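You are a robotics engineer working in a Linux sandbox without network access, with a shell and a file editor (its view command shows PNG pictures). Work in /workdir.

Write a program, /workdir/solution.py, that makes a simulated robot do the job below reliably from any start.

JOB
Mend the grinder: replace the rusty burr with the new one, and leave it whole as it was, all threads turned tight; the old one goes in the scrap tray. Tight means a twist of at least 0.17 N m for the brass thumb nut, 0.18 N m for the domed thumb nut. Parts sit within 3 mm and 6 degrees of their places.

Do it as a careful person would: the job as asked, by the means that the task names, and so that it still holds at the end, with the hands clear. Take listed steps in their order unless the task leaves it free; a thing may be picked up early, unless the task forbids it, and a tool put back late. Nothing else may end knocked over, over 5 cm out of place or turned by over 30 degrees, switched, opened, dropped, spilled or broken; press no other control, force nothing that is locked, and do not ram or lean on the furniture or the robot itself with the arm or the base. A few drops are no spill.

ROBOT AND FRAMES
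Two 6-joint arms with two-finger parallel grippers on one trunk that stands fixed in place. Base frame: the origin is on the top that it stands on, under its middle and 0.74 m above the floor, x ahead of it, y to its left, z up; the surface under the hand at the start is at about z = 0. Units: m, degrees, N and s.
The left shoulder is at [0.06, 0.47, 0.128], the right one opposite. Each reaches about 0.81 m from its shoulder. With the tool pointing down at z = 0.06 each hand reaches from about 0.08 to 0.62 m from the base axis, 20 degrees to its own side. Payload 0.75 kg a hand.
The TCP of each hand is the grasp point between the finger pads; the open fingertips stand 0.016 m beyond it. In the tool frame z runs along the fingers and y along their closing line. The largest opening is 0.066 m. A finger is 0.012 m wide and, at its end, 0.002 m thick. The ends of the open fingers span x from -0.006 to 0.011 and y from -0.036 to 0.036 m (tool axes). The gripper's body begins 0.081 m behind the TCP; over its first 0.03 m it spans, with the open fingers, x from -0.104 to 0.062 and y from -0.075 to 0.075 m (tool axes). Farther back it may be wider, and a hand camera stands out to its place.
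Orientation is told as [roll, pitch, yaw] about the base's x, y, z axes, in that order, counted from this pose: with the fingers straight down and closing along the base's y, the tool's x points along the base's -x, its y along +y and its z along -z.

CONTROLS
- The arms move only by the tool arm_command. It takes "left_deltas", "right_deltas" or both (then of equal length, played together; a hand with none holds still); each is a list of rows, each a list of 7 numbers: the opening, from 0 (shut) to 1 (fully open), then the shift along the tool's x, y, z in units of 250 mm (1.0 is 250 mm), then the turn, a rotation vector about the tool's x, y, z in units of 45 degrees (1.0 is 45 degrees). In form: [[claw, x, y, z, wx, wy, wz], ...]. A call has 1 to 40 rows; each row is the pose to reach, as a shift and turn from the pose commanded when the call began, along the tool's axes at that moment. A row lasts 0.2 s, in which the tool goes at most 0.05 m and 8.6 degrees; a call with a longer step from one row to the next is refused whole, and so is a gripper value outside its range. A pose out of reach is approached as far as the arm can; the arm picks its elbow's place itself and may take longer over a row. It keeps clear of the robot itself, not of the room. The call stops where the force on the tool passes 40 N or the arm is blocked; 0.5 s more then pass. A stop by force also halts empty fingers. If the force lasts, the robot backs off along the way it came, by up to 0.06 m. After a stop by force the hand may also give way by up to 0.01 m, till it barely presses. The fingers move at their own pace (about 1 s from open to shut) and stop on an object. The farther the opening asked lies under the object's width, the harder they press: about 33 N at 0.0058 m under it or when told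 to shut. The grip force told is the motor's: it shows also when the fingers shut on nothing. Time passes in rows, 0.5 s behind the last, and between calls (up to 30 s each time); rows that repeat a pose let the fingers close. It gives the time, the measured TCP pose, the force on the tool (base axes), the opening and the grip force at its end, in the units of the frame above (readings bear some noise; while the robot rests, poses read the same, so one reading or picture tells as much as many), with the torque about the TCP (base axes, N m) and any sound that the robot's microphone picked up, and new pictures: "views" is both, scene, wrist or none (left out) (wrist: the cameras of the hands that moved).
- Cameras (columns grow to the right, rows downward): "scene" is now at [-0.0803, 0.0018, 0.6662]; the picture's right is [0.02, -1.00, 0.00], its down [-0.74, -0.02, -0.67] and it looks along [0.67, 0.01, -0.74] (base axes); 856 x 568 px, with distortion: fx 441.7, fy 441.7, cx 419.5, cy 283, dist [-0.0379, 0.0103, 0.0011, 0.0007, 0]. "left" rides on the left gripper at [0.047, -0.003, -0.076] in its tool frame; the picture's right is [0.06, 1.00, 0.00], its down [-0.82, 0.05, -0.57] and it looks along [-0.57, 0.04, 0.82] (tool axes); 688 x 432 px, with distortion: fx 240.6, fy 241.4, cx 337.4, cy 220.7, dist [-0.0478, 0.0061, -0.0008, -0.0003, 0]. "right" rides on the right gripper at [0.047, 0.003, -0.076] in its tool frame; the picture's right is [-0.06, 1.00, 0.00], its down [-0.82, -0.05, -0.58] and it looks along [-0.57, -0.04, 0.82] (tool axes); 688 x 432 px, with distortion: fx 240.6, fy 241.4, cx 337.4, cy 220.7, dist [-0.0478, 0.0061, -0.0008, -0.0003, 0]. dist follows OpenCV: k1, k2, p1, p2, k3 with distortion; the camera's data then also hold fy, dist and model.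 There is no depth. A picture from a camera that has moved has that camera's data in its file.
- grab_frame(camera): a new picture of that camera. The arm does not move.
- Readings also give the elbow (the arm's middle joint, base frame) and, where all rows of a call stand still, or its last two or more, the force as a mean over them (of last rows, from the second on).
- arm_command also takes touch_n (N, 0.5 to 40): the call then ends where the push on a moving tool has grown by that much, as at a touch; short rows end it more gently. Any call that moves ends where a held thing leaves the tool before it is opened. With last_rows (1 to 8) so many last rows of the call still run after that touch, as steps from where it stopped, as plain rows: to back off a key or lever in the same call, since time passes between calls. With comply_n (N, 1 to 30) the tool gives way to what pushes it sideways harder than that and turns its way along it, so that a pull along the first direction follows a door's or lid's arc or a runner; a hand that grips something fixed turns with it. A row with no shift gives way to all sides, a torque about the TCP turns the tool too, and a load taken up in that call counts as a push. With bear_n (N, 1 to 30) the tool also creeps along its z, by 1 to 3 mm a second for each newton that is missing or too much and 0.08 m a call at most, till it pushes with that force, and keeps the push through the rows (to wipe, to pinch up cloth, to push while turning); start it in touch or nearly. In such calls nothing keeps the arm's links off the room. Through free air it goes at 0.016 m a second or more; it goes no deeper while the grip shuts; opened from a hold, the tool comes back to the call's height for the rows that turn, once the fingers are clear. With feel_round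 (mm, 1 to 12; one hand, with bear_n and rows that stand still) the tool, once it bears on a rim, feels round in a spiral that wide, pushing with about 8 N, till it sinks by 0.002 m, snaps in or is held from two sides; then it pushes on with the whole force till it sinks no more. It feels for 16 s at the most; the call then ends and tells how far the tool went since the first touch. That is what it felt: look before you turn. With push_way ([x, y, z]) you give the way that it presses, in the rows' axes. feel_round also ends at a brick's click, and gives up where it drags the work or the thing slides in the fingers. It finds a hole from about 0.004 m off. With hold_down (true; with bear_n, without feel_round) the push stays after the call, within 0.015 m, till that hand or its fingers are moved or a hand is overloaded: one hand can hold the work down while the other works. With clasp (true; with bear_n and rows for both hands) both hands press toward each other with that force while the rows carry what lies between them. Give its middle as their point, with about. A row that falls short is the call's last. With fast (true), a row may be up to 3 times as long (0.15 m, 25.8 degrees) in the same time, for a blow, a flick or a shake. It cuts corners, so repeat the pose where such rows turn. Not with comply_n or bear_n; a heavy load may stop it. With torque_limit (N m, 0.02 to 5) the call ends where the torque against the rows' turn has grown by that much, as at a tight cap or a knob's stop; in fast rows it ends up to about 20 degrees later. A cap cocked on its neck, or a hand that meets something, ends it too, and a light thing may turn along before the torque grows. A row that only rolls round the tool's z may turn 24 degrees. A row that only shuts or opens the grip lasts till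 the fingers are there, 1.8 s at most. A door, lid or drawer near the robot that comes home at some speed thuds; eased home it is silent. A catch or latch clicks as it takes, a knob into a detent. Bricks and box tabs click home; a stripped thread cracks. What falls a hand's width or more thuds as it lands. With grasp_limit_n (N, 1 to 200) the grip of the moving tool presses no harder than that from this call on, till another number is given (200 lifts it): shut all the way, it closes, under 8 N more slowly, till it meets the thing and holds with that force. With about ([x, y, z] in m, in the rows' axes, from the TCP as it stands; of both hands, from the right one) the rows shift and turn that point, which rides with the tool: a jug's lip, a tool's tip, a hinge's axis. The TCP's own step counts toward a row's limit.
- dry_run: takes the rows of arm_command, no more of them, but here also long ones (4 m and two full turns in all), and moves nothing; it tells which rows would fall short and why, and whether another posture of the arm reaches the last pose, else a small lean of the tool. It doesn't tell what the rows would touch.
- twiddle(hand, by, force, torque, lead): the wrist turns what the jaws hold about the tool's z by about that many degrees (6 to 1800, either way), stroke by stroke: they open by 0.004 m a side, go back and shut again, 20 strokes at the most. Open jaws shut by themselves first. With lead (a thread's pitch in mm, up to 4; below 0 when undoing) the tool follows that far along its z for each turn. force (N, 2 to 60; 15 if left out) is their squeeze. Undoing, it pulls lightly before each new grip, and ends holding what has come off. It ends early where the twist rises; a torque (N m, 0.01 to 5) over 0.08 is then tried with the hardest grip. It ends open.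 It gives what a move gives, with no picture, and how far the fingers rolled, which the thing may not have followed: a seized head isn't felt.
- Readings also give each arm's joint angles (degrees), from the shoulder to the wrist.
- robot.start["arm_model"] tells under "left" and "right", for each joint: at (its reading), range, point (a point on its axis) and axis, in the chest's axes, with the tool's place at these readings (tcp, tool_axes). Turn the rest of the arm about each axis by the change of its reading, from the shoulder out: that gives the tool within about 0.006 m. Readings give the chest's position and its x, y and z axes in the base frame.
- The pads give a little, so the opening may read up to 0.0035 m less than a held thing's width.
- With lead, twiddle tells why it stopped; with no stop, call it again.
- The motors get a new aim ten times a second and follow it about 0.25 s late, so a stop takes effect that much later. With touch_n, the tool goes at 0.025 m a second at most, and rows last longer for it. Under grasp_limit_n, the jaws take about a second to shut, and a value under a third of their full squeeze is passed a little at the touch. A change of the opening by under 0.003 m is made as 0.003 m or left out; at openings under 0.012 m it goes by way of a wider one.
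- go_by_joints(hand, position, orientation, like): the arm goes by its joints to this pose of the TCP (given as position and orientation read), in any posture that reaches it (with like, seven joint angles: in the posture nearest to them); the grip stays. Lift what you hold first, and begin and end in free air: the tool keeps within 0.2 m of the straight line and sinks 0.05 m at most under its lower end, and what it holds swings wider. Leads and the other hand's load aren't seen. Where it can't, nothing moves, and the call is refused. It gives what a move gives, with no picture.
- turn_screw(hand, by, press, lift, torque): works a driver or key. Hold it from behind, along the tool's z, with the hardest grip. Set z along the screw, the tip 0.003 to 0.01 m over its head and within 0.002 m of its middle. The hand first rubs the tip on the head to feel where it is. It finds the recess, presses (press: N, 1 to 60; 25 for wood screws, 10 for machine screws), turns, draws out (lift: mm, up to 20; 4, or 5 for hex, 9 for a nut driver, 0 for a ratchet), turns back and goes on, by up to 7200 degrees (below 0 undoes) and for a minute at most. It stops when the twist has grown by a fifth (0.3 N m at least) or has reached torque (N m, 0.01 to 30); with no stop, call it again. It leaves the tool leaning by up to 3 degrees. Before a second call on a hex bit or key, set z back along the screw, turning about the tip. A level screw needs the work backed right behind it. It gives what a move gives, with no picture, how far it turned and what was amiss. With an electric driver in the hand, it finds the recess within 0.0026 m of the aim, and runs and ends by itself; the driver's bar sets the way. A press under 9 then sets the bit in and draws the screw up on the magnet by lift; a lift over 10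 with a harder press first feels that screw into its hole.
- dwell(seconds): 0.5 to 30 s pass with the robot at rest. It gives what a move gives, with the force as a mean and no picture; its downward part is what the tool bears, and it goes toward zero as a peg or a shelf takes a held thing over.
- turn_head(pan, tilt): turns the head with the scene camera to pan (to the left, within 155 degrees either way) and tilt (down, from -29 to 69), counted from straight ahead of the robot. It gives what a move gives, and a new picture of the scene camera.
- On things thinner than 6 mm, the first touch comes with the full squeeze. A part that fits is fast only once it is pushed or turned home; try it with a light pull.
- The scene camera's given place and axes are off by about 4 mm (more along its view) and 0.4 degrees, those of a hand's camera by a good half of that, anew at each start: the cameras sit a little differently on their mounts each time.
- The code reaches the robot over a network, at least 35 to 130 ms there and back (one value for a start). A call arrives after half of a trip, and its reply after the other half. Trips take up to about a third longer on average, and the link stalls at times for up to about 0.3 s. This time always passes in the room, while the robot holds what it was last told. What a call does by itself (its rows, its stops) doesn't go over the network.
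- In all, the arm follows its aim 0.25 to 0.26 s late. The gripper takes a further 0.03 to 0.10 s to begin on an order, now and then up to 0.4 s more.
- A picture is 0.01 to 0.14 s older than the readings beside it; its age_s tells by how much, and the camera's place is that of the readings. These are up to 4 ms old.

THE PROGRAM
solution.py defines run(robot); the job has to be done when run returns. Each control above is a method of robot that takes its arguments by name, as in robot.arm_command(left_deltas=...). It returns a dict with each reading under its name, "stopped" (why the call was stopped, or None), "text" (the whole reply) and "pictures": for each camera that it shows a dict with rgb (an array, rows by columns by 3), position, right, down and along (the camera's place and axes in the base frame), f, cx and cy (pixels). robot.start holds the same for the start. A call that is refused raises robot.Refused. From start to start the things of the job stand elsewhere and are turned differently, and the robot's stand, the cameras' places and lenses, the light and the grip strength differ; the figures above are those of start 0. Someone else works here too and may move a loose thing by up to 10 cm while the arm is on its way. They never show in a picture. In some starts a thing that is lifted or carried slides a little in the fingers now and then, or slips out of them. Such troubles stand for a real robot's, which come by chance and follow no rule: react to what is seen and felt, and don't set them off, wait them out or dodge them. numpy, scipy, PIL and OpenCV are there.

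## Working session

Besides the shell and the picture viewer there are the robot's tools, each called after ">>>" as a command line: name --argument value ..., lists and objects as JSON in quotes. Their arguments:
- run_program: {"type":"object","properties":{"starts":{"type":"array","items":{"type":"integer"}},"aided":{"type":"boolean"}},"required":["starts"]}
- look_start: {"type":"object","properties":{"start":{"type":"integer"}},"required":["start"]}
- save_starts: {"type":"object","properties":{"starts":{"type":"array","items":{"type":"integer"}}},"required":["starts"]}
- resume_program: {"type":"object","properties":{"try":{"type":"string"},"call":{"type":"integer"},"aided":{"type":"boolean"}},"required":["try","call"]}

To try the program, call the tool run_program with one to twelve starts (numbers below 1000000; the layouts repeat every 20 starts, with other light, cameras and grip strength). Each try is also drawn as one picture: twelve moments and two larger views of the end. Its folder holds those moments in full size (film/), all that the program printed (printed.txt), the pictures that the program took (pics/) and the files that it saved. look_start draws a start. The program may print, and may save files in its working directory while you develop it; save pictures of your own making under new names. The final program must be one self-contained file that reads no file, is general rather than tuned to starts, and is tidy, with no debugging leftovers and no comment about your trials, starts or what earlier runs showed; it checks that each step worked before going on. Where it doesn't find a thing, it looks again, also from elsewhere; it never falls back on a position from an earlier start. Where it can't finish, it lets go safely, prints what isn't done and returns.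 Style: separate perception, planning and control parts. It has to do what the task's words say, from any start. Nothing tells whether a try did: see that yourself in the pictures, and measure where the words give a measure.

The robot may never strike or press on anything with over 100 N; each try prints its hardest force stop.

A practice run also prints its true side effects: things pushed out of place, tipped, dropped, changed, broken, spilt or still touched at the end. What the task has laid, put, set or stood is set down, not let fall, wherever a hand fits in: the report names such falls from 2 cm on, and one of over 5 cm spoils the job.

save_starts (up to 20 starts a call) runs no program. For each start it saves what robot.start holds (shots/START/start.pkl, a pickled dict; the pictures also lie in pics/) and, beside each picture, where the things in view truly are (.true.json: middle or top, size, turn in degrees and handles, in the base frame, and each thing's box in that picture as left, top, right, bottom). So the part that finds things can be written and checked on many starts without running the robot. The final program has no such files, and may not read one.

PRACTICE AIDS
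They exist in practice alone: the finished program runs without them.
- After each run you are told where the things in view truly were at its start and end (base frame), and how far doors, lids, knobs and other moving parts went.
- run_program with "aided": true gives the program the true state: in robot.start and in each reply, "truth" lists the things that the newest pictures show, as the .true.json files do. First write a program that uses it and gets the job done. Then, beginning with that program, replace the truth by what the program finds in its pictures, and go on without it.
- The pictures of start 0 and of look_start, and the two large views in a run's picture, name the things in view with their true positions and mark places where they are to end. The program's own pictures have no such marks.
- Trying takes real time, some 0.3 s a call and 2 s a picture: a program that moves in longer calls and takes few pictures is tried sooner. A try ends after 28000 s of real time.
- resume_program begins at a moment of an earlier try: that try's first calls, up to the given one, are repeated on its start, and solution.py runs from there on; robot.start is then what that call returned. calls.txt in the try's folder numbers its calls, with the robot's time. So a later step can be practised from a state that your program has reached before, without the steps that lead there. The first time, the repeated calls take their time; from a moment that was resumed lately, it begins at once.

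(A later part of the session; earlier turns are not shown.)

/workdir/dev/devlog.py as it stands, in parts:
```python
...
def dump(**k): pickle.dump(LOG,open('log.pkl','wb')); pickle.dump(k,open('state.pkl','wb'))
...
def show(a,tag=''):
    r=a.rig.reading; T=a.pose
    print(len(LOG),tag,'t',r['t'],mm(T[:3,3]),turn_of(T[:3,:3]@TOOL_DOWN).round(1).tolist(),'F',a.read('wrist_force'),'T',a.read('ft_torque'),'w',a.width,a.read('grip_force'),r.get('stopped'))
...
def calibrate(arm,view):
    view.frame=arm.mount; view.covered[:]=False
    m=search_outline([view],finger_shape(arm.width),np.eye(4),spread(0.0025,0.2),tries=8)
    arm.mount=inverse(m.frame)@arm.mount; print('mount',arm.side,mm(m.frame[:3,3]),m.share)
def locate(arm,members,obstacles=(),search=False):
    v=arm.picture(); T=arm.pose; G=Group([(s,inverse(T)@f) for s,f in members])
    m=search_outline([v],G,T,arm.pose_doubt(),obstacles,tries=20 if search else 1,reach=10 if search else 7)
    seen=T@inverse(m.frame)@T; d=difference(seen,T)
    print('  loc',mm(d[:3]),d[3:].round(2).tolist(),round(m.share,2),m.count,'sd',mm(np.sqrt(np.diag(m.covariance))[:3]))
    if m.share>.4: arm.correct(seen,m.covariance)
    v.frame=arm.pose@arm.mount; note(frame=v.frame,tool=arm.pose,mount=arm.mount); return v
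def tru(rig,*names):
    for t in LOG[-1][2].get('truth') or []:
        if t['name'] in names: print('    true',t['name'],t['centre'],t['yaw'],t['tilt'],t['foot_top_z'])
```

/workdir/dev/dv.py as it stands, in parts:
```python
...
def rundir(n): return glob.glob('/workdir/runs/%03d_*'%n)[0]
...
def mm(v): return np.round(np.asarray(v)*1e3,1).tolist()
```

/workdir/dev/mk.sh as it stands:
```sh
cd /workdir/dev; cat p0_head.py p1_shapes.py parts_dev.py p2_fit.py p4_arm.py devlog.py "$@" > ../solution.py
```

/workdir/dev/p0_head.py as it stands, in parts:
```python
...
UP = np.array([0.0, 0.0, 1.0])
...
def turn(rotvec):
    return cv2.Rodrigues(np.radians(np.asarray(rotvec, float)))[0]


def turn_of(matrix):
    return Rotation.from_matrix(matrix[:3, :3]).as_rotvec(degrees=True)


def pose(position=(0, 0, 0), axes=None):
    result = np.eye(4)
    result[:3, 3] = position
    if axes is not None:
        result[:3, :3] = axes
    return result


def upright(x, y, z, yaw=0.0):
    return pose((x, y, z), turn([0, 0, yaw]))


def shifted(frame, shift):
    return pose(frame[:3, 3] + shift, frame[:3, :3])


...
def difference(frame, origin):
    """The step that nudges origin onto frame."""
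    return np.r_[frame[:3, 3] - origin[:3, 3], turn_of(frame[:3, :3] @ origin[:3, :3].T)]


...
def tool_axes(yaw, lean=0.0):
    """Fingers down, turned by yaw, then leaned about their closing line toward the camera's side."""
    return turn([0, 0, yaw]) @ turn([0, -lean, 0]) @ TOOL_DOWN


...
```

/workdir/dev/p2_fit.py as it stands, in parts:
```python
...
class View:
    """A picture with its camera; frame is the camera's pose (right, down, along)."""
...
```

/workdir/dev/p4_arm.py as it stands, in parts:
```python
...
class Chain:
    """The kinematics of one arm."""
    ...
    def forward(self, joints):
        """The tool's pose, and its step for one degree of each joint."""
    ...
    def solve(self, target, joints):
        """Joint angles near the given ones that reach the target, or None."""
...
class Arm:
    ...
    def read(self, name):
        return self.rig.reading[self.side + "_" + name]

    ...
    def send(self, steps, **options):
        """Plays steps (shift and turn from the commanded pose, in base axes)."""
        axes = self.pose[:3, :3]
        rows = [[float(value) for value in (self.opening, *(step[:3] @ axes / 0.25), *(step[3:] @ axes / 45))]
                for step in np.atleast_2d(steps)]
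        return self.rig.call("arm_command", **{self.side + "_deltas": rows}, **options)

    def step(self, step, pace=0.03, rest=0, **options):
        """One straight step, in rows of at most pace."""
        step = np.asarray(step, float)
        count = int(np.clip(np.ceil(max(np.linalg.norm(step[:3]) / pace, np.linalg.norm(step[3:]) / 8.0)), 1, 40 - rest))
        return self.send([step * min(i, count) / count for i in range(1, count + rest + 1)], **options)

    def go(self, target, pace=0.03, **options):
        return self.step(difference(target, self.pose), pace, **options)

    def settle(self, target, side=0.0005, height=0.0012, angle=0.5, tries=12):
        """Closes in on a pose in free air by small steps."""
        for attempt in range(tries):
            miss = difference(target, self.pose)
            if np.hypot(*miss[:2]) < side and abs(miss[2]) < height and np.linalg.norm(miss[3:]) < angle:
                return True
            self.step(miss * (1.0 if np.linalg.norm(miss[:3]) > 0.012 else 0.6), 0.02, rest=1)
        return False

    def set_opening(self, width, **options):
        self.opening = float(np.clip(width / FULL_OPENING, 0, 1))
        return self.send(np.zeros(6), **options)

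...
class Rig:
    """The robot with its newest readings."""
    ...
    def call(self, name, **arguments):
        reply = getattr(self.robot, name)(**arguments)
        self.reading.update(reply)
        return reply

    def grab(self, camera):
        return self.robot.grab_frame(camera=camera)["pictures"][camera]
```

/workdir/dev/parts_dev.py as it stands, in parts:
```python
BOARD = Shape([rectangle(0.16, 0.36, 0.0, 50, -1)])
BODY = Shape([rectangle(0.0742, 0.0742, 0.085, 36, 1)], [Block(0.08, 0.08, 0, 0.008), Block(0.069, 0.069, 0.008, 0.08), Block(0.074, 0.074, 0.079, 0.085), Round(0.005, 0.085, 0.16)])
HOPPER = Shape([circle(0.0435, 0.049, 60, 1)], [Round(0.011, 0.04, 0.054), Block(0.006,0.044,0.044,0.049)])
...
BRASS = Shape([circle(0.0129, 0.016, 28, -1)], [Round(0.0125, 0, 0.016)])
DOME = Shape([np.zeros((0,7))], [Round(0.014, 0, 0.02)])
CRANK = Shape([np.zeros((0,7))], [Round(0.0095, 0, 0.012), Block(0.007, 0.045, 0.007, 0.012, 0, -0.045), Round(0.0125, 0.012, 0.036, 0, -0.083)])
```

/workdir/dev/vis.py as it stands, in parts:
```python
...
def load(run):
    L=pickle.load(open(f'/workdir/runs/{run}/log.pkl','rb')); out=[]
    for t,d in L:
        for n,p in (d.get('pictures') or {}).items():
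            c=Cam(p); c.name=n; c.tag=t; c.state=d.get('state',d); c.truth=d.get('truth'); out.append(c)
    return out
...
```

View /workdir/pics/z.png

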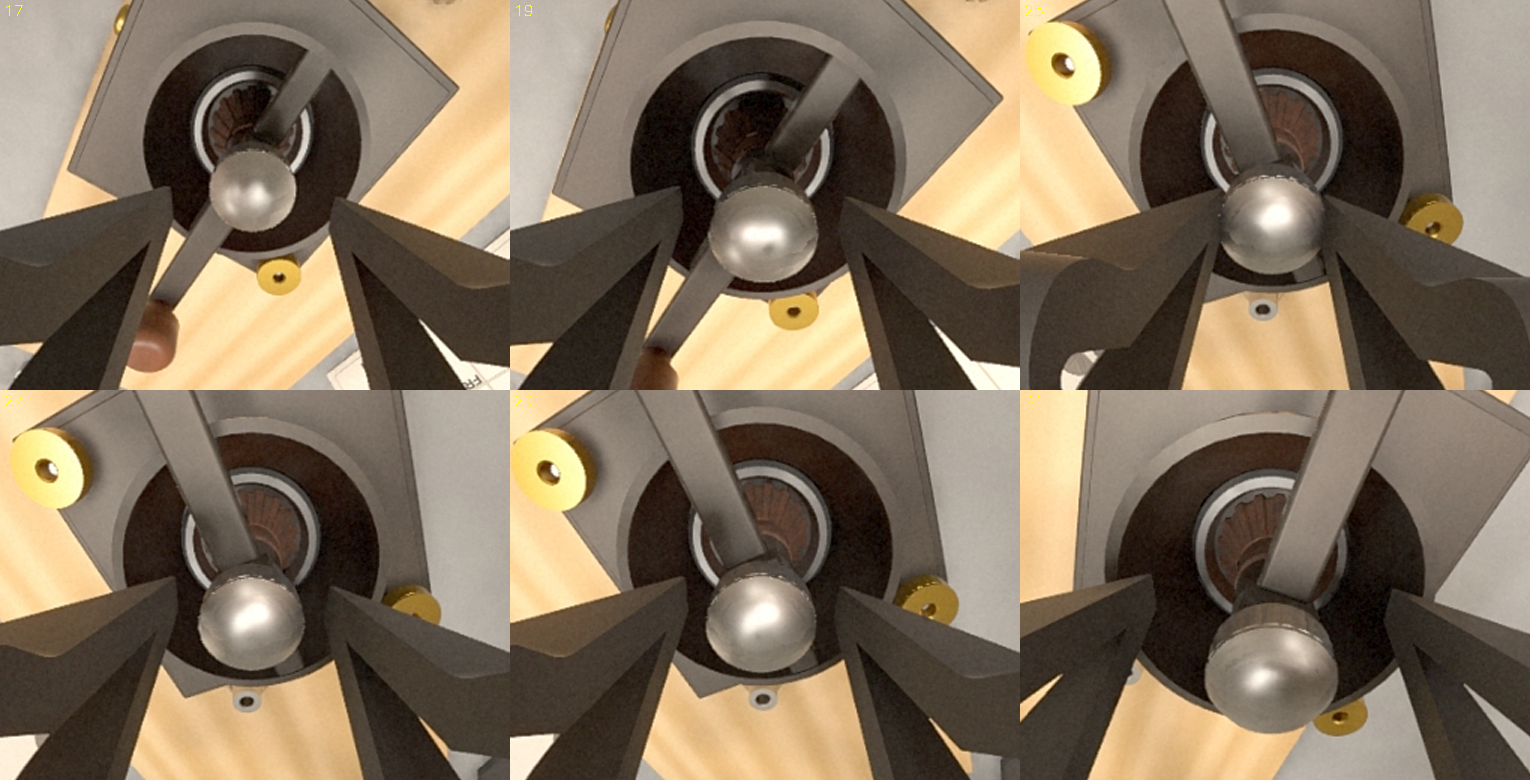

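View /workdir/runs/004_start4/film.png

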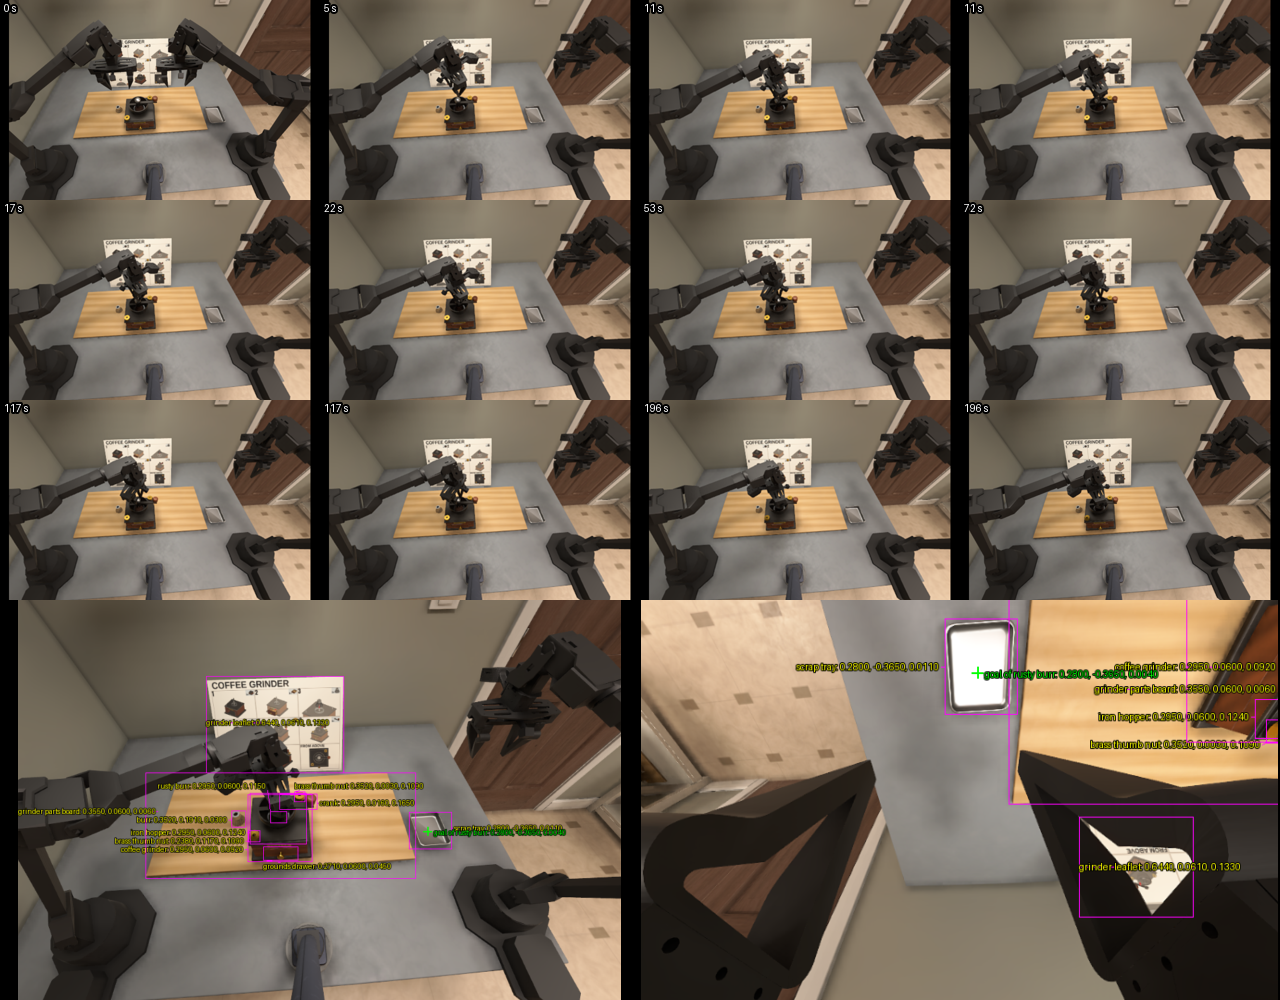

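```bash
cd /workdir/dev; cat >> devlog.py <<'E'
def strokes(a,centre,z,y0,y1,n,lead,wopen,wshut=0.0,end_open=True):
    """own twiddle: hand open at yaw y0; n strokes to y1"""
    d=difference(pose([*centre,z],tool_axes(y0)),a.pose); ax=a.pose[:3,:3]; rows=[]; k=int(np.ceil(abs(y1-y0)/22))
    def row(w,dz,yaw): rows.append([float(v) for v in (w/.066,*((.6*d[:3]+[0,0,dz])@ax/.25),*(turn_of(turn([0,0,yaw])@turn(d[3:]*[.6,.6,1]))@ax/45))])
    dz=0; row(wopen,0,0)
    for s in range(n):
        row(wshut,dz,0)
        dz+=lead*(y1-y0)/360
        for i in range(1,k+1): row(wshut,dz,(y1-y0)*i/k)
        row(wshut,dz,y1-y0)
        if s==n-1 and not end_open: a.opening=wshut/.066; break
        row(wopen,dz,y1-y0)
        for i in range(k-1,-1,-1): row(wopen,dz,(y1-y0)*i/k)
        row(wopen,dz,0); a.opening=wopen/.066
    return a.rig.call('arm_command',**{a.side+'_deltas':rows})
E
cat > e3.py <<'E'
def run(robot):
    rig=Rig(robot); L,R=rig.arms['left'],rig.arms['right']
    try:
        for a in(L,R): calibrate(a,View(robot.start['pictures'][a.side]))
        G=upright(.295,.06,.012)
        fixed=[(BOARD,shifted(G,[.06,0,0])),(BODY,G),(HOPPER,shifted(G,[0,0,.085])),(BRASS,shifted(G,[.057,-.057,.089])),(BRASS,shifted(G,[-.057,.057,.089]))]
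        crank=(CRANK,shifted(G,[0,0,.139])); dome=(DOME,shifted(G,[0,0,.151]))
        R.go(pose([.3,-.4,.3],tool_axes(0)))
        L.go(pose([.295,.06,.25],tool_axes(-140))); locate(L,fixed+[crank,dome],search=True)
        L.set_opening(.04)
        T=pose([.295,.06,.21],tool_axes(-140)); L.go(T)
        T=pose([.295,.06,.1815],tool_axes(-140)); print(L.settle(T)); show(L); locate(L,fixed+[crank,dome]); tru(rig,'domed thumb nut')
        z=.1815
        for i in range(22):
            strokes(L,(.295,.06),z,-140,20,1,.00125,.038,end_open=False); show(L,'tw'); z0=L.pose[2,3]
            if i>5:
                L.step([0,0,.004,0,0,0]); show(L,'pull'); 
                if L.pose[2,3]-z0>.0025: L.step([0,0,.004,0,0,0]); show(L,'pull2')
                if L.pose[2,3]-z0>.006: break
                L.step([0,0,z0-L.pose[2,3]-.002,0,0,0])
            L.set_opening(.038); L.step([0,0,0,0,0,-160]); z+=.00055
            if i%2 or i>8: rig.grab('left'); tru(rig,'domed thumb nut')
        L.go(pose([.295,.06,.22],tool_axes(20))); locate(L,fixed+[crank]); tru(rig,'domed thumb nut','crank')
    finally: dump(off=L.offsets,mount=L.mount,mountR=R.mount)
E
sh mk.sh e3.py
```

```text
(no output)
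```

>>> run_program --starts '[4]' --aided true

```text
start 4: the program crashed; ended at 169 s after 92 calls; force stops 1, the hardest at 40 N; side effects: cm top nut is still touched; picture: runs/005_start4/film.png
truly, at the start (base frame, m): grounds drawer middle [0.271, 0.06, 0.045], turned -90.0 degrees; burr middle [0.352, 0.191, 0.03], turned -55.0 degrees; iron hopper middle [0.295, 0.06, 0.124], turned -90.0 degrees; crank middle [0.295, 0.017, 0.169], turned -90.0 degrees; brass thumb nut middle [0.238, 0.117, 0.109], turned -90.0 degrees; brass thumb nut middle [0.352, 0.003, 0.109], turned -90.0 degrees; domed thumb nut middle [0.295, 0.06, 0.173], turned -90.0 degrees; rusty burr middle [0.295, 0.06, 0.115], turned -90.0 degrees; scrap top [0.28, -0.365, 0.004], turned -90.0 degrees; coffee grinder middle [0.295, 0.06, 0.092], turned -90.0 degrees; grinder parts board middle [0.355, 0.06, 0.006], turned -90.0 degrees; scrap tray middle [0.28, -0.365, 0.011], turned -90.0 degrees; grinder leaflet middle [0.644, 0.061, 0.133], turned -92.0 degrees
truly, at the end (base frame, m): grounds drawer middle [0.258, 0.067, 0.045], turned -90.0 degrees; burr middle [0.34, 0.198, 0.03], turned -55.0 degrees; iron hopper middle [0.281, 0.067, 0.124], turned -90.0 degrees; crank middle [0.282, 0.022, 0.163], turned -89.0 degrees; brass thumb nut middle [0.224, 0.124, 0.109], turned -90.0 degrees; brass thumb nut middle [0.338, 0.01, 0.109], turned -90.0 degrees; domed thumb nut middle [0.281, 0.067, 0.179], turned -67.0 degrees; rusty burr middle [0.281, 0.067, 0.115], turned -90.0 degrees; scrap top [0.28, -0.365, 0.004], turned -90.0 degrees; coffee grinder middle [0.281, 0.067, 0.092], turned -90.0 degrees; grinder parts board middle [0.342,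 0.067, 0.006], turned -90.0 degrees; scrap tray middle [0.28, -0.365, 0.011], turned -90.0 degrees; grinder leaflet middle [0.644, 0.061, 0.133], turned -92.0 degrees
294.6, 60.2, 194.8] [-0.0, -0.1, 19.2] F [1.8, -3.0, 9.9] T [0.35, 0.14, -0.03] w 0.0264 33.7 None
69 pull t 132.2 [294.5, 60.2, 194.9] [-0.0, -0.1, 19.3] F [-1.6, 5.1, -3.6] T [-0.05, -0.08, -0.05] w 0.0264 32.6 None
    true domed thumb nut [0.295, 0.06, 0.178] 8.0 0 [0.168, 0.189]
74 tw t 141.8 [295.8, 60.8, 192.3] [0.2, -0.2, 19.6] F [0.8, -1.3, 8.0] T [-0.06, 0.13, -0.1] w 0.0267 32.8 None
75 pull t 142.6 [295.7, 60.8, 192.4] [0.2, -0.3, 19.7] F [-3.0, 6.3, -6.0] T [-0.36, -0.09, 0.01] w 0.0267 32.6 None
    true domed thumb nut [0.295, 0.06, 0.179] 168.0 0 [0.169, 0.189]
80 tw t 152.4 [296.0, 60.2, 190.1] [-0.2, -0.1, 19.7] F [1.4, -1.1, 4.6] T [-0.06, -0.06, -0.04] w 0.0257 33.2 None
81 pull t 153.1 [295.5, 61.2, 192.6] [0.1, 0.1, 19.8] F [-2.2, 5.4, -3.0] T [-0.1, -0.08, 0.01] w 0.0257 33.0 None
    true domed thumb nut [0.295, 0.06, 0.179] -37.0 0 [0.169, 0.189]
86 tw t 161.6 [296.6, 66.9, 192.1] [0.6, 1.4, -88.4] F [-1.6, 1.5, 0.2] T [0.1, -0.14, 0.04] w 0.0201 32.5 stopped in row 7 (left hand): the force on the tool passed its limit at 40 N (the readings are from after the stop); the commanded pose is now the measured one
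87 pull t 162.3 [296.4, 67.3, 193.0] [0.7, 1.7, -88.7] F [-1.4, 3.6, -0.1] T [-0.12, -0.11, 0.06] w 0.0201 33.0 None
    true domed thumb nut [0.281, 0.067, 0.179] -67.0 0 [0.169, 0.189]
Traceback (most recent call last):
  File "solution.py", line 572, in run
    strokes(L,(.295,.06),z,-140,20,1,.00125,.038,end_open=False); show(L,'tw'); z0=L.pose[2,3]
    ~~~~~~~^^^^^^^^^^^^^^^^^^^^^^^^^^^^^^^^^^^^^^^^^^^^^^^^^^^^^
  File "solution.py", line 557, in strokes
    return a.rig.call('arm_command',**{a.side+'_deltas':rows})
           ~~~~~~~~~~^^^^^^^^^^^^^^^^^^^^^^^^^^^^^^^^^^^^^^^^^
  File "solution.py", line 517, in _lcall
    r=_call(self,name,**k); LOG.append((name,{a:b for a,b in k.items() if 'deltas' not in a},{a:b for a,b in r.items() if a not in('pictures',)})); return r
  File "solution.py", line 505, in call
    reply = getattr(self.robot, name)(**arguments)
Refused: row 1 steps farther than a row can; nothing moved
```

```bash
cd /workdir/runs; head -30 $(ls -d * | tail -1)/printed.txt | cut -c1-170
```

```text
mount left [0.6, -1.3, 0.7] 0.95
mount right [0.5, -4.9, 1.2] 0.9571428571428572
  loc [-0.7, -0.7, 3.1] [-0.93, -0.1, 1.24] 0.9 249 sd [0.2, 0.2, 0.2]
False
17  t 22.3 [295.4, 59.2, 183.3] [0.3, -0.6, -140.1] F [2.8, -4.4, 2.0] T [0.15, 0.12, 0.0] w 0.04 0.1 None
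  loc [-0.7, -0.5, -0.3] [0.1, -0.03, -0.06] 0.8 165 sd [0.1, 0.1, 0.1]
    true domed thumb nut [0.295, 0.06, 0.173] -90.0 0 [0.163, 0.183]
19 tw t 25.4 [295.8, 60.3, 183.1] [-0.1, -0.1, 19.6] F [-0.4, 1.0, -0.5] T [0.02, -0.19, -0.01] w 0.0251 33.0 None
22 tw t 34.1 [295.4, 60.4, 184.4] [0.1, 0.0, 19.4] F [-0.2, 1.8, 5.4] T [-0.03, -0.1, -0.08] w 0.027 32.9 None
    true domed thumb nut [0.295, 0.06, 0.174] -134.0 0 [0.164, 0.184]
26 tw t 43.6 [295.4, 60.3, 183.7] [-0.1, 0.3, 19.1] F [-1.2, 4.3, 2.7] T [-0.18, -0.1, -0.02] w 0.0254 33.3 None
29 tw t 52.7 [295.5, 60.5, 183.6] [0.1, -0.2, 19.3] F [0.2, 1.1, 0.4] T [-0.07, -0.07, -0.05] w 0.0267 32.9 None
    true domed thumb nut [0.295, 0.06, 0.175] -177.0 0 [0.165, 0.185]
33 tw t 61.3 [295.3, 59.9, 183.0] [-0.0, 0.1, 19.7] F [-0.3, 1.2, 0.0] T [-0.1, -0.11, -0.04] w 0.0251 32.9 None
36 tw t 70.0 [295.1, 60.2, 182.6] [-0.1, 0.2, 18.9] F [2.3, -2.8, 2.1] T [0.08, -0.06, -0.02] w 0.027 33.5 None
    true domed thumb nut [0.295, 0.06, 0.176] 137.0 0 [0.166, 0.186]
40 tw t 79.2 [294.3, 60.1, 183.7] [0.3, 0.2, 19.1] F [-1.1, 3.3, -3.5] T [-0.26, -0.18, -0.05] w 0.0254 33.1 None
41 pull t 80.0 [294.3, 60.0, 183.9] [0.7, 0.4, 19.5] F [-1.5, 2.9, -8.1] T [-0.34, -0.24, -0.02] w 0.0254 33.3 None
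45 tw t 89.7 [296.2, 60.7, 184.5] [-0.1, -0.6, 19.8] F [1.1, 1.7, -7.3] T [-0.12, -0.17, -0.02] w 0.027 32.8 None
46 pull t 90.4 [296.3, 60.6, 184.6] [0.3, -0.3, 19.9] F [-0.4, 0.7, -10.8] T [-0.2, -0.25, 0.0] w 0.027 33.4 None
    true domed thumb nut [0.295, 0.06, 0.177] 93.0 0 [0.166, 0.187]
51 tw t 100.2 [295.1, 60.5, 187.2] [-0.1, -0.3, 19.8] F [1.2, -2.2, 0.2] T [0.03, -0.01, -0.08] w 0.0254 32.5 None
52 pull t 101.0 [295.0, 60.5, 187.3] [-0.1, -0.3, 19.9] F [-0.4, -0.1, -15.8] T [-0.18, -0.17, 0.01] w 0.0254 33.1 None
56 tw t 110.8 [294.9, 60.5, 190.7] [-0.2, -0.2, 19.3] F [2.8, -5.0, 4.1] T [0.26, 0.15, -0.01] w 0.027 32.6 None
57 pull t 111.6 [294.9, 60.5, 190.7] [-0.2, -0.2, 19.3] F [-0.8, 1.3, -7.5] T [-0.1, -0.03, -0.05] w 0.027 32.7 None
    true domed thumb nut [0.295, 0.06, 0.178] 46.0 0 [0.167, 0.188]
62 tw t 121.3 [294.5, 60.2, 194.5] [-0.3, 0.1, 19.2] F [-1.0, 0.0, 7.0] T [0.13, 0.07, -0.02] w 0.0264 33.1 None
63 pull t 122.1 [294.5, 60.2, 194.5] [-0.2, 0.1, 19.2] F [-2.1, 4.8, -6.1] T [-0.19, -0.14, -0.04] w 0.0264 33.3 None
    true domed thumb nut [0.295, 0.06, 0.178] -154.0 0 [0.168, 0.188]
68 tw t 131.5 [294.6, 60.2, 194.8] [-0.0, -0.1, 19.2] F [1.8, -3.0, 9.9] T [0.35, 0.14, -0.03] w 0.0264 33.7 None
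```

```bash
cd /workdir/dev; cat > e4.py <<'E'
def run(robot):
    rig=Rig(robot); L,R=rig.arms['left'],rig.arms['right']
    rng=np.random.default_rng(int(robot.start['pictures']['scene']['f']*10)); out=[]
    try:
        R.go(pose([.3,-.4,.3],tool_axes(0)))
        L.go(pose([.295,.06,.25],tool_axes(0)))
        for rep in range(3):
          for strat in 'ABCD':
            T=pose(np.array([.295,.06,.225])+rng.uniform(-1,1,3)*[.015,.015,.01],tool_axes(0)); L.go(T); errs=[difference(T,L.pose)]
            prev=np.zeros(6)
            for it in range(6):
                m=difference(T,L.pose); J=L.chain.forward(L.joints)[1]
                if strat=='A': L.step(m*.6)
                if strat=='B': L.step(m*1.0)
                if strat=='C':
                    amp=J@np.array([.35,1.5,-.8,.3,.5,.3])
                    L.send([m*(1 if it==0 else .8)+amp*k for k in (1,-.85,.7,-.55,.4,-.25,.1,0)])
                if strat=='D':
                    amp=J@np.array([.35,1.5,-.8,.3,.5,.3])
                    L.send([m*(1 if it==0 else .8)+amp*k for k in (1,1,-.7,-.7,.45,.45,-.2,-.2,0)])
                errs.append(difference(T,L.pose))
            out.append((strat,np.array(errs)))
    finally: dump(out=out)
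E
sh mk.sh e4.py
```

```text
(no output)
```

>>> run_program --starts '[24,25,27,29]'

```text
start 24: the program ran to its end; ended at 122 s after 86 calls; force stops 0; side effects: none; picture: runs/006_start24/film.png
truly, at the start (base frame, m): grounds drawer middle [0.271, 0.06, 0.045], turned -90.0 degrees; burr middle [0.352, 0.191, 0.03], turned -55.0 degrees; iron hopper middle [0.295, 0.06, 0.124], turned -90.0 degrees; crank middle [0.295, 0.017, 0.169], turned -90.0 degrees; brass thumb nut middle [0.238, 0.117, 0.109], turned -90.0 degrees; brass thumb nut middle [0.352, 0.003, 0.109], turned -90.0 degrees; domed thumb nut middle [0.295, 0.06, 0.173], turned -90.0 degrees; rusty burr middle [0.295, 0.06, 0.115], turned -90.0 degrees; scrap top [0.28, -0.365, 0.004], turned -90.0 degrees; coffee grinder middle [0.295, 0.06, 0.092], turned -90.0 degrees; grinder parts board middle [0.355, 0.06, 0.006], turned -90.0 degrees; scrap tray middle [0.28, -0.365, 0.011], turned -90.0 degrees; grinder leaflet middle [0.644, 0.061, 0.133], turned -92.0 degrees
truly, at the end (base frame, m): grounds drawer middle [0.271, 0.06, 0.045], turned -90.0 degrees; burr middle [0.352, 0.191, 0.03], turned -55.0 degrees; iron hopper middle [0.295, 0.06, 0.124], turned -90.0 degrees; crank middle [0.295, 0.017, 0.169], turned -90.0 degrees; brass thumb nut middle [0.238, 0.117, 0.109], turned -90.0 degrees; brass thumb nut middle [0.352, 0.003, 0.109], turned -90.0 degrees; domed thumb nut middle [0.295, 0.06, 0.173], turned -90.0 degrees; rusty burr middle [0.295, 0.06, 0.115], turned -90.0 degrees; scrap top [0.28, -0.365, 0.004], turned -90.0 degrees; coffee grinder middle [0.295, 0.06, 0.092], turned -90.0 degrees; grinder parts board middle [0.355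, 0.06, 0.006], turned -90.0 degrees; scrap tray middle [0.28, -0.365, 0.011], turned -90.0 degrees; grinder leaflet middle [0.644, 0.061, 0.133], turned -92.0 degrees

start 25: the program ran to its end; ended at 126 s after 86 calls; force stops 0; side effects: none; picture: runs/006_start25/film.png
truly, at the start (base frame, m): grounds drawer middle [0.271, 0.06, 0.045], turned -90.0 degrees; burr middle [0.261, 0.228, 0.03], turned -107.0 degrees; iron hopper middle [0.295, 0.06, 0.124], turned -90.0 degrees; crank middle [0.295, 0.017, 0.169], turned -90.0 degrees; brass thumb nut middle [0.238, 0.117, 0.109], turned -90.0 degrees; brass thumb nut middle [0.352, 0.003, 0.109], turned -90.0 degrees; domed thumb nut middle [0.295, 0.06, 0.173], turned -90.0 degrees; rusty burr middle [0.295, 0.06, 0.115], turned -90.0 degrees; scrap top [0.28, -0.365, 0.004], turned -90.0 degrees; coffee grinder middle [0.295, 0.06, 0.092], turned -90.0 degrees; grinder parts board middle [0.355, 0.06, 0.006], turned -90.0 degrees; scrap tray middle [0.28, -0.365, 0.011], turned -90.0 degrees
truly, at the end (base frame, m): grounds drawer middle [0.271, 0.06, 0.045], turned -90.0 degrees; burr middle [0.261, 0.228, 0.03], turned -107.0 degrees; iron hopper middle [0.295, 0.06, 0.124], turned -90.0 degrees; crank middle [0.295, 0.017, 0.169], turned -90.0 degrees; brass thumb nut middle [0.238, 0.117, 0.109], turned -90.0 degrees; brass thumb nut middle [0.352, 0.003, 0.109], turned -90.0 degrees; domed thumb nut middle [0.295, 0.06, 0.173], turned -90.0 degrees; rusty burr middle [0.295, 0.06, 0.115], turned -90.0 degrees; scrap top [0.28, -0.365, 0.004], turned -90.0 degrees; coffee grinder middle [0.295, 0.06, 0.092], turned -90.0 degrees; grinder parts board middle [0.355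, 0.06, 0.006], turned -90.0 degrees; scrap tray middle [0.28, -0.365, 0.011], turned -90.0 degrees; grinder leaflet middle [0.676, 0.1, 0.133], turned -90.0 degrees

start 27: the program ran to its end; ended at 123 s after 86 calls; force stops 0; side effects: none; picture: runs/006_start27/film.png
truly, at the start (base frame, m): grounds drawer middle [0.271, 0.06, 0.045], turned -90.0 degrees; burr middle [0.297, 0.22, 0.03], turned 137.0 degrees; iron hopper middle [0.295, 0.06, 0.124], turned -90.0 degrees; crank middle [0.295, 0.017, 0.169], turned -90.0 degrees; brass thumb nut middle [0.238, 0.117, 0.109], turned -90.0 degrees; brass thumb nut middle [0.352, 0.003, 0.109], turned -90.0 degrees; domed thumb nut middle [0.295, 0.06, 0.173], turned -90.0 degrees; rusty burr middle [0.295, 0.06, 0.115], turned -90.0 degrees; scrap top [0.28, -0.365, 0.004], turned -90.0 degrees; coffee grinder middle [0.295, 0.06, 0.092], turned -90.0 degrees; grinder parts board middle [0.355, 0.06, 0.006], turned -90.0 degrees; scrap tray middle [0.28, -0.365, 0.011], turned -90.0 degrees; grinder leaflet middle [0.657, 0.135, 0.133], turned -89.0 degrees
truly, at the end (base frame, m): grounds drawer middle [0.271, 0.06, 0.045], turned -90.0 degrees; burr middle [0.297, 0.22, 0.03], turned 137.0 degrees; iron hopper middle [0.295, 0.06, 0.124], turned -90.0 degrees; crank middle [0.295, 0.017, 0.169], turned -90.0 degrees; brass thumb nut middle [0.238, 0.117, 0.109], turned -90.0 degrees; brass thumb nut middle [0.352, 0.003, 0.109], turned -90.0 degrees; domed thumb nut middle [0.295, 0.06, 0.173], turned -90.0 degrees; rusty burr middle [0.295, 0.06, 0.115], turned -90.0 degrees; scrap top [0.28, -0.365, 0.004], turned -90.0 degrees; coffee grinder middle [0.295, 0.06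, 0.092], turned -90.0 degrees; grinder parts board middle [0.355, 0.06, 0.006], turned -90.0 degrees; scrap tray middle [0.28, -0.365, 0.011], turned -90.0 degrees; grinder leaflet middle [0.657, 0.135, 0.133], turned -89.0 degrees

start 29: the program ran to its end; ended at 124 s after 86 calls; force stops 0; side effects: none; picture: runs/006_start29/film.png
truly, at the start (base frame, m): grounds drawer middle [0.271, 0.06, 0.045], turned -90.0 degrees; burr middle [0.317, 0.231, 0.03], turned -106.0 degrees; iron hopper middle [0.295, 0.06, 0.124], turned -90.0 degrees; crank middle [0.295, 0.017, 0.169], turned -90.0 degrees; brass thumb nut middle [0.238, 0.117, 0.109], turned -90.0 degrees; brass thumb nut middle [0.352, 0.003, 0.109], turned -90.0 degrees; domed thumb nut middle [0.295, 0.06, 0.173], turned -90.0 degrees; rusty burr middle [0.295, 0.06, 0.115], turned -90.0 degrees; scrap top [0.28, -0.365, 0.004], turned -90.0 degrees; coffee grinder middle [0.295, 0.06, 0.092], turned -90.0 degrees; grinder parts board middle [0.355, 0.06, 0.006], turned -90.0 degrees; scrap tray middle [0.28, -0.365, 0.011], turned -90.0 degrees; grinder leaflet middle [0.656, 0.035, 0.133], turned -95.0 degrees
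truly, at the end (base frame, m): grounds drawer middle [0.271, 0.06, 0.045], turned -90.0 degrees; burr middle [0.317, 0.231, 0.03], turned -106.0 degrees; iron hopper middle [0.295, 0.06, 0.124], turned -90.0 degrees; crank middle [0.295, 0.017, 0.169], turned -90.0 degrees; brass thumb nut middle [0.238, 0.117, 0.109], turned -90.0 degrees; brass thumb nut middle [0.352, 0.003, 0.109], turned -90.0 degrees; domed thumb nut middle [0.295, 0.06, 0.173], turned -90.0 degrees; rusty burr middle [0.295, 0.06, 0.115], turned -90.0 degrees; scrap top [0.28, -0.365, 0.004], turned -90.0 degrees; coffee grinder middle [0.295, 0.06, 0.092], turned -90.0 degrees; grinder parts board middle [0.355, 0.06, 0.006], turned -90.0 degrees; scrap tray middle [0.28, -0.365, 0.011], turned -90.0 degrees; grinder leaflet middle [0.656, 0.035, 0.133], turned -95.0 degrees
```

```bash
cd /workdir/dev; ls -l --time-style=full-iso ../runs/00[6-9]*/film.png ../runs/00[6-9]*/log.pkl; python3 - <<'E'
from dv import *
O=sum([pickle.load(open(rundir(n)+'/state.pkl','rb'))['out'] for n in range(6,10)],[])
for s in 'ABCD':
    E=np.array([e for k,e in O if k==s]); print(s)
    print(' side',mm(np.sqrt((E[...,:2]**2).sum(-1).mean(0))),' z',mm(np.sqrt((E[...,2]**2).mean(0))),' ang',np.sqrt((E[...,3:]**2).sum(-1).mean(0)).round(2))
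E
```

```text
-rw-r--r-- 1 agent agent 1295647 1970-01-01 00:00:00.000000000 +0000 ../runs/006_start24/film.png
-rw-r--r-- 1 agent agent  160910 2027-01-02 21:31:40.330390726 +0000 ../runs/006_start24/log.pkl
-rw-r--r-- 1 agent agent 1239047 1970-01-01 00:00:00.000000000 +0000 ../runs/006_start25/film.png
-rw-r--r-- 1 agent agent  160675 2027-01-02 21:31:41.060870965 +0000 ../runs/006_start25/log.pkl
-rw-r--r-- 1 agent agent 1292083 1970-01-01 00:00:00.000000000 +0000 ../runs/006_start27/film.png
-rw-r--r-- 1 agent agent  161037 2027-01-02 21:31:36.943124769 +0000 ../runs/006_start27/log.pkl
-rw-r--r-- 1 agent agent 1237991 1970-01-01 00:00:00.000000000 +0000 ../runs/006_start29/film.png
-rw-r--r-- 1 agent agent  160328 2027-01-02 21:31:41.431795767 +0000 ../runs/006_start29/log.pklTraceback (most recent call last):
  File "<stdin>", line 2, in <module>
  File "/workdir/dev/dv.py", line 5, in rundir
    def rundir(n): return glob.glob('/workdir/runs/%03d_*'%n)[0]
                          ~~~~~~~~~~~~~~~~~~~~~~~~~~~~~~~~~~~^^^
IndexError: list index out of range
```

```bash
cd /workdir/dev; sed -i "s|^def rundir.*|def rundir(n): return glob.glob('/workdir/runs/%03d_*'%n if isinstance(n,int) else '/workdir/runs/%03d_start%d'%tuple(n))[0]|" dv.py; python3 - <<'E'
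from dv import *
O=sum([pickle.load(open(f,'rb'))['out'] for f in glob.glob('../runs/006*/state.pkl')],[])
for s in 'ABCD':
    E=np.array([e for k,e in O if k==s]); print(s)
    print(' side',mm(np.sqrt((E[...,:2]**2).sum(-1).mean(0))),' z',mm(np.sqrt((E[...,2]**2).mean(0))),' ang',np.sqrt((E[...,3:]**2).sum(-1).mean(0)).round(2))
E
```

```text
A
 side [3.0, 1.9, 1.2, 0.9, 0.9, 0.9, 1.0]  z [4.2, 2.4, 1.9, 1.5, 1.7, 1.8, 1.7]  ang [0.5  0.37 0.3  0.3  0.42 0.36 0.35]
B
 side [2.4, 0.9, 1.2, 1.2, 1.1, 1.1, 1.3]  z [5.3, 1.0, 1.6, 1.4, 1.7, 1.8, 2.8]  ang [0.73 0.28 0.33 0.28 0.32 0.39 0.3 ]
C
 side [2.7, 1.9, 1.8, 0.7, 0.8, 0.9, 0.9]  z [3.9, 2.6, 3.2, 1.2, 1.2, 1.6, 1.3]  ang [0.64 0.46 0.41 0.23 0.23 0.2  0.14]
D
 side [2.0, 2.5, 1.2, 1.2, 0.9, 0.9, 1.2]  z [2.3, 3.8, 1.4, 1.1, 1.3, 1.1, 1.0]  ang [0.34 0.47 0.2  0.28 0.21 0.19 0.24]
```

```bash
cd /workdir/dev; python3 - <<'E'
from dv import *
O=sum([pickle.load(open(f,'rb'))['out'] for f in glob.glob('../runs/006*/state.pkl')],[])
st=pickle.load(open('/workdir/shots/4/start.pkl','rb')); K=Chain(st,'left'); q=K.solve(pose([.295,.06,.225],tool_axes(0)),K.zero); J=K.forward(q)[1]
print(q,(J[:3]*1e3).round(1))
rad=np.array([.235,-.41,0])/.4726; tan=np.cross(UP,rad)
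for s in 'BC':
  for E in [e for k,e in O if k==s][:7]:
    print(s,' | '.join('%5.1f %5.1f %5.1f'%(e[:3]@rad*1e3,e[:3]@tan*1e3,e[2]*1e3) for e in E))
E
```

```text
[60.1604 24.0052 56.984   0.0371 99.0306 60.1008] [[-7.2  0.8 -1.3 -3.  -1.7  0. ]
 [-4.1 -1.5  2.3 -1.7  3.   0. ]
 [-0.  -8.3 -5.2  0.  -0.  -0. ]]
B  -1.5   0.5  -1.1 |   0.0   0.4  -0.2 |   1.5  -0.3  -0.1 |  -0.0  -0.6   0.2 |   0.6  -0.6  -0.1 |   0.6  -0.6  -0.1 |   0.6  -0.6  -0.2
B   3.4  -0.7  -4.6 |  -1.3  -0.5   0.1 |  -0.0  -0.6  -0.7 |  -1.2  -0.8  -0.4 |  -0.3   0.3   3.8 |   0.8   0.6   1.2 |  -0.7   1.5   1.3
B  -1.4  -0.1   8.7 |   0.4   0.4   1.2 |   0.0   0.7   0.3 |  -0.2   0.6  -1.1 |  -0.2   0.6  -1.4 |   0.4   0.3  -1.3 |   1.9  -1.0  -1.7
B  -0.1  -1.5  -0.7 |   0.2  -0.8   0.9 |  -0.0   0.8   0.9 |   2.2   0.7  -1.8 |  -0.3   0.4  -1.7 |  -1.4   0.5  -1.0 |   0.5  -0.2  -1.1
B   2.8   0.4  -8.0 |  -0.1   0.8  -0.5 |  -0.3   0.9  -0.2 |  -0.4  -0.2  -0.0 |  -0.4  -0.2  -0.0 |  -1.5  -0.6   0.7 |  -0.5  -0.6   1.5
B   1.7   0.6   3.6 |  -1.0   0.3  -0.2 |  -3.2   0.5   5.2 |  -1.5   0.6   4.0 |   1.4   0.7  -0.8 |   1.4   0.1  -0.8 |   2.3  -0.8  -6.3
B   1.8   0.7  -7.8 |   0.3  -0.8  -2.4 |  -0.8  -0.8  -1.2 |  -1.1  -0.2   1.0 |  -0.0   0.2   1.3 |  -0.2   0.4   1.5 |  -0.4   0.2   1.7
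C   1.4   2.2  -7.3 |  -2.0   0.1   2.6 |  -1.8   0.2   5.5 |   0.5  -0.9  -0.4 |  -0.7  -0.7  -0.5 |   0.3   0.6  -1.0 |  -0.2   0.3   1.1
C  -2.0  -2.8   2.9 |   1.9   2.3  -2.0 |   1.1   0.3  -3.8 |  -0.3  -0.2   0.7 |  -0.1   0.2   1.0 |   0.4   0.3   1.2 |  -0.7   0.3  -0.3
C   1.7  -2.2  -4.0 |  -2.4   0.8   4.5 |  -1.4   1.0   3.1 |   0.8   0.5   0.2 |  -0.4   0.8  -0.6 |  -0.3   0.1  -0.1 |   0.1  -0.5   0.6
C   3.0  -1.8  -2.8 |  -2.2   1.0   2.6 |  -1.6   0.2   4.5 |   0.5   0.1  -0.0 |   0.3   1.2  -0.8 |  -1.1  -0.3  -0.0 |  -1.4  -0.4   1.6
C   1.7  -0.5   6.6 |  -0.7  -0.1  -1.9 |  -1.8   1.1  -0.1 |   0.4   0.1  -0.3 |   0.3  -0.5  -1.4 |   0.4  -0.1  -1.5 |  -1.0   0.6   2.1
C  -4.2  -0.7   6.0 |   1.4   0.3  -1.1 |   1.8   0.0  -1.8 |  -0.2   0.3  -0.1 |  -0.5  -0.2  -1.1 |  -1.2  -0.2   2.7 |   0.5  -0.5  -1.0
C   2.9   0.3  -2.3 |  -2.0  -0.6   2.2 |  -2.4  -0.4   3.7 |  -0.5  -0.2   2.4 |   0.8   0.1   0.7 |   1.0   0.1  -4.1 |  -0.6  -1.3   0.1
```

```bash
cd /workdir/dev; python3 - <<'E'
s=open('p4_arm.py').read()
s=s.replace('''        count = int(np.clip(np.ceil(max(np.linalg.norm(step[:3]) / pace, np.linalg.norm(step[3:]) / 8.0)), 1, 40 - rest))
''','''        count = int(np.clip(np.ceil(max(np.linalg.norm(step[:3]) / pace, np.linalg.norm(step[3:]) / 8.4)), 1, 40 - rest))
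''')
s=s.replace("side=0.0005, height=0.0012, angle=0.5, tries=12","side=0.0007, height=0.0015, angle=0.7, tries=12").replace("self.step(miss * (1.0 if np.linalg.norm(miss[:3]) > 0.012 else 0.6), 0.02, rest=1)","self.step(miss * (1.0 if np.linalg.norm(miss[:3]) > 0.006 else 0.85), 0.02)")
open('p4_arm.py','w').write(s)
s=open('devlog.py').read()
s=s[:s.index('def strokes')]+'''
def roll(a,seq,**k):
    """seq of (width,dz,roll) key rows in tool axes"""
    rows=[]; prev=0
    for w,dz,r in seq:
        n=max(1,int(np.ceil(abs(r-prev)/23.5)))
        for i in range(1,n+1): rows.append([w/.066,0,0,-dz/.25,0,0,float(prev+(r-prev)*i/n)/45])
        prev=r
    a.opening=seq[-1][0]/.066
    return a.rig.call('arm_command',**{a.side+'_deltas':rows},**k)
def keep(a,T):
    m=difference(T,a.pose)
    if np.hypot(*m[:2])>.0012 or abs(m[2])>.002 or np.linalg.norm(m[3:])>1.5: a.settle(T,tries=6)
def undo(a,xy,z,y0,sw,wopen,nfirst,name,pitch=.001):
    turned=0
    while turned<4500:
        keep(a,pose([*xy,z+turned/360*pitch],tool_axes(y0)))
        if turned<nfirst:
            n=40//(4+2*int(np.ceil(sw/23.5))); seq=[]
            for i in range(n): seq+=[(0,0,0),(0,0,-sw),(0,0,-sw),(wopen,0,-sw),(wopen,0,0),(wopen,0,0)]
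            roll(a,seq); turned+=n*sw; show(a,'st%d'%turned)
        else:
            roll(a,[(0,0,0),(0,0,-sw),(0,0,-sw)]); turned+=sw; z0=a.pose[2,3]
            a.step([0,0,.006,0,0,0]); up=a.pose[2,3]-z0; show(a,'pull%d %.1f'%(turned,up*1e3))
            if up>.0025:
                a.step([0,0,.005,0,0,0]); show(a,'pull2'); a.rig.grab(a.side); tru(a.rig,name)
                if a.pose[2,3]-z0>.0065: return
                a.step([0,0,-.005,0,0,0])
            roll(a,[(0,-.006,0),(wopen,-.006,0),(wopen,-.006,sw)])
def put(a,xy,z,yaw,wopen,zc=.24):
    T=a.pose; a.go(shifted(T,[0,0,max(0,zc-T[2,3])])); a.go(pose([*xy,zc],tool_axes(yaw))); a.go(pose([*xy,z+.015],tool_axes(yaw))); show(a,'above')
    r=a.step([0,0,-.03,0,0,0],pace=.003,touch_n=5); show(a,'touch'); a.set_opening(wopen); a.step([0,0,.03,0,0,0]); a.rig.grab(a.side)
'''
open('devlog.py','w').write(s)
E
cat > e5.py <<'E'
def run(robot):
    rig=Rig(robot); L,R=rig.arms['left'],rig.arms['right']
    try:
        for a in(L,R): calibrate(a,View(robot.start['pictures'][a.side]))
        G=upright(.295,.06,.012)
        base=[(BOARD,shifted(G,[.06,0,0])),(BODY,G)]; hop=[(HOPPER,shifted(G,[0,0,.085]))]; nuts=[(BRASS,shifted(G,[.057,-.057,.089])),(BRASS,shifted(G,[-.057,.057,.089]))]
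        crank=(CRANK,shifted(G,[0,0,.139])); dome=(DOME,shifted(G,[0,0,.151]))
        R.go(pose([.3,-.4,.3],tool_axes(0)))
        L.go(pose([.295,.06,.25],tool_axes(-140))); locate(L,base+hop+nuts+[crank,dome],search=True)
        L.set_opening(.038)
        T=pose([.295,.06,.21],tool_axes(-140)); L.go(T)
        T=pose([.295,.06,.182],tool_axes(-140)); L.settle(T); locate(L,base+hop+nuts+[crank,dome])
        undo(L,(.295,.06),.1815,-140,160,.038,2200,'domed thumb nut')
        L.go(pose([.295,.06,.22],tool_axes(20))); locate(L,base+hop+nuts+[crank]); tru(rig,'domed thumb nut','crank')
        put(L,(.23,.26),.03,0,.04); tru(rig,'domed thumb nut')
        L.go(pose([.23,.26,.24],tool_axes(0)))
        for yaw in (0,-90):
            L.go(pose([.295,.06,.22],tool_axes(yaw))); locate(L,base+hop+nuts+[crank]); tru(rig,'crank')
        L.set_opening(.034); T=pose([.295,.06,.17],tool_axes(-90)); L.go(shifted(T,[0,0,.02])); L.settle(T); locate(L,base+hop+nuts+[crank]); L.settle(T)
        L.set_opening(0); show(L,'crank'); locate(L,base+hop+nuts+[crank]); tru(rig,'crank')
        L.step([0,0,.035,0,0,0],pace=.005); show(L,'lifted'); locate(L,base+hop+nuts); tru(rig,'crank')
        put(L,(.30,.39),.03,-90,.04); tru(rig,'crank'); L.step([0,0,.05,0,0,0]); rig.grab('left')
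        L.go(pose([.3,.3,.24],tool_axes(-45)))
        for yaw in (0,-90):
            L.go(pose([.295,.06,.21],tool_axes(yaw))); locate(L,base+hop+nuts)
        for xy,park,yc in (((.238,.117),(.23,.31),-45),((.352,.003),(.23,.36),-45)):
            L.go(pose([*xy,.19],tool_axes(yc))); L.set_opening(.034); locate(L,base+hop+nuts)
            T=pose([*xy,.1205],tool_axes(yc-35)); L.go(shifted(T,[0,0,.025])); locate(L,base+hop+nuts); L.settle(T); locate(L,base+hop+nuts)
            undo(L,xy,.1205,yc-35,70,.034,1400,'brass thumb nut')
            L.step([0,0,.03,0,0,0]); locate(L,base+hop); tru(rig,'brass thumb nut')
            put(L,park,.03,0,.04,zc=.2); tru(rig,'brass thumb nut'); L.go(pose([*park,.2],tool_axes(-45))); nuts=nuts[:-1]
        L.go(pose([.295,.06,.21],tool_axes(-90))); locate(L,base+hop)
    finally: dump(off=L.offsets,mount=L.mount,mountR=R.mount,start=robot.start)
E
sh mk.sh e5.py
```

```text
(no output)
```

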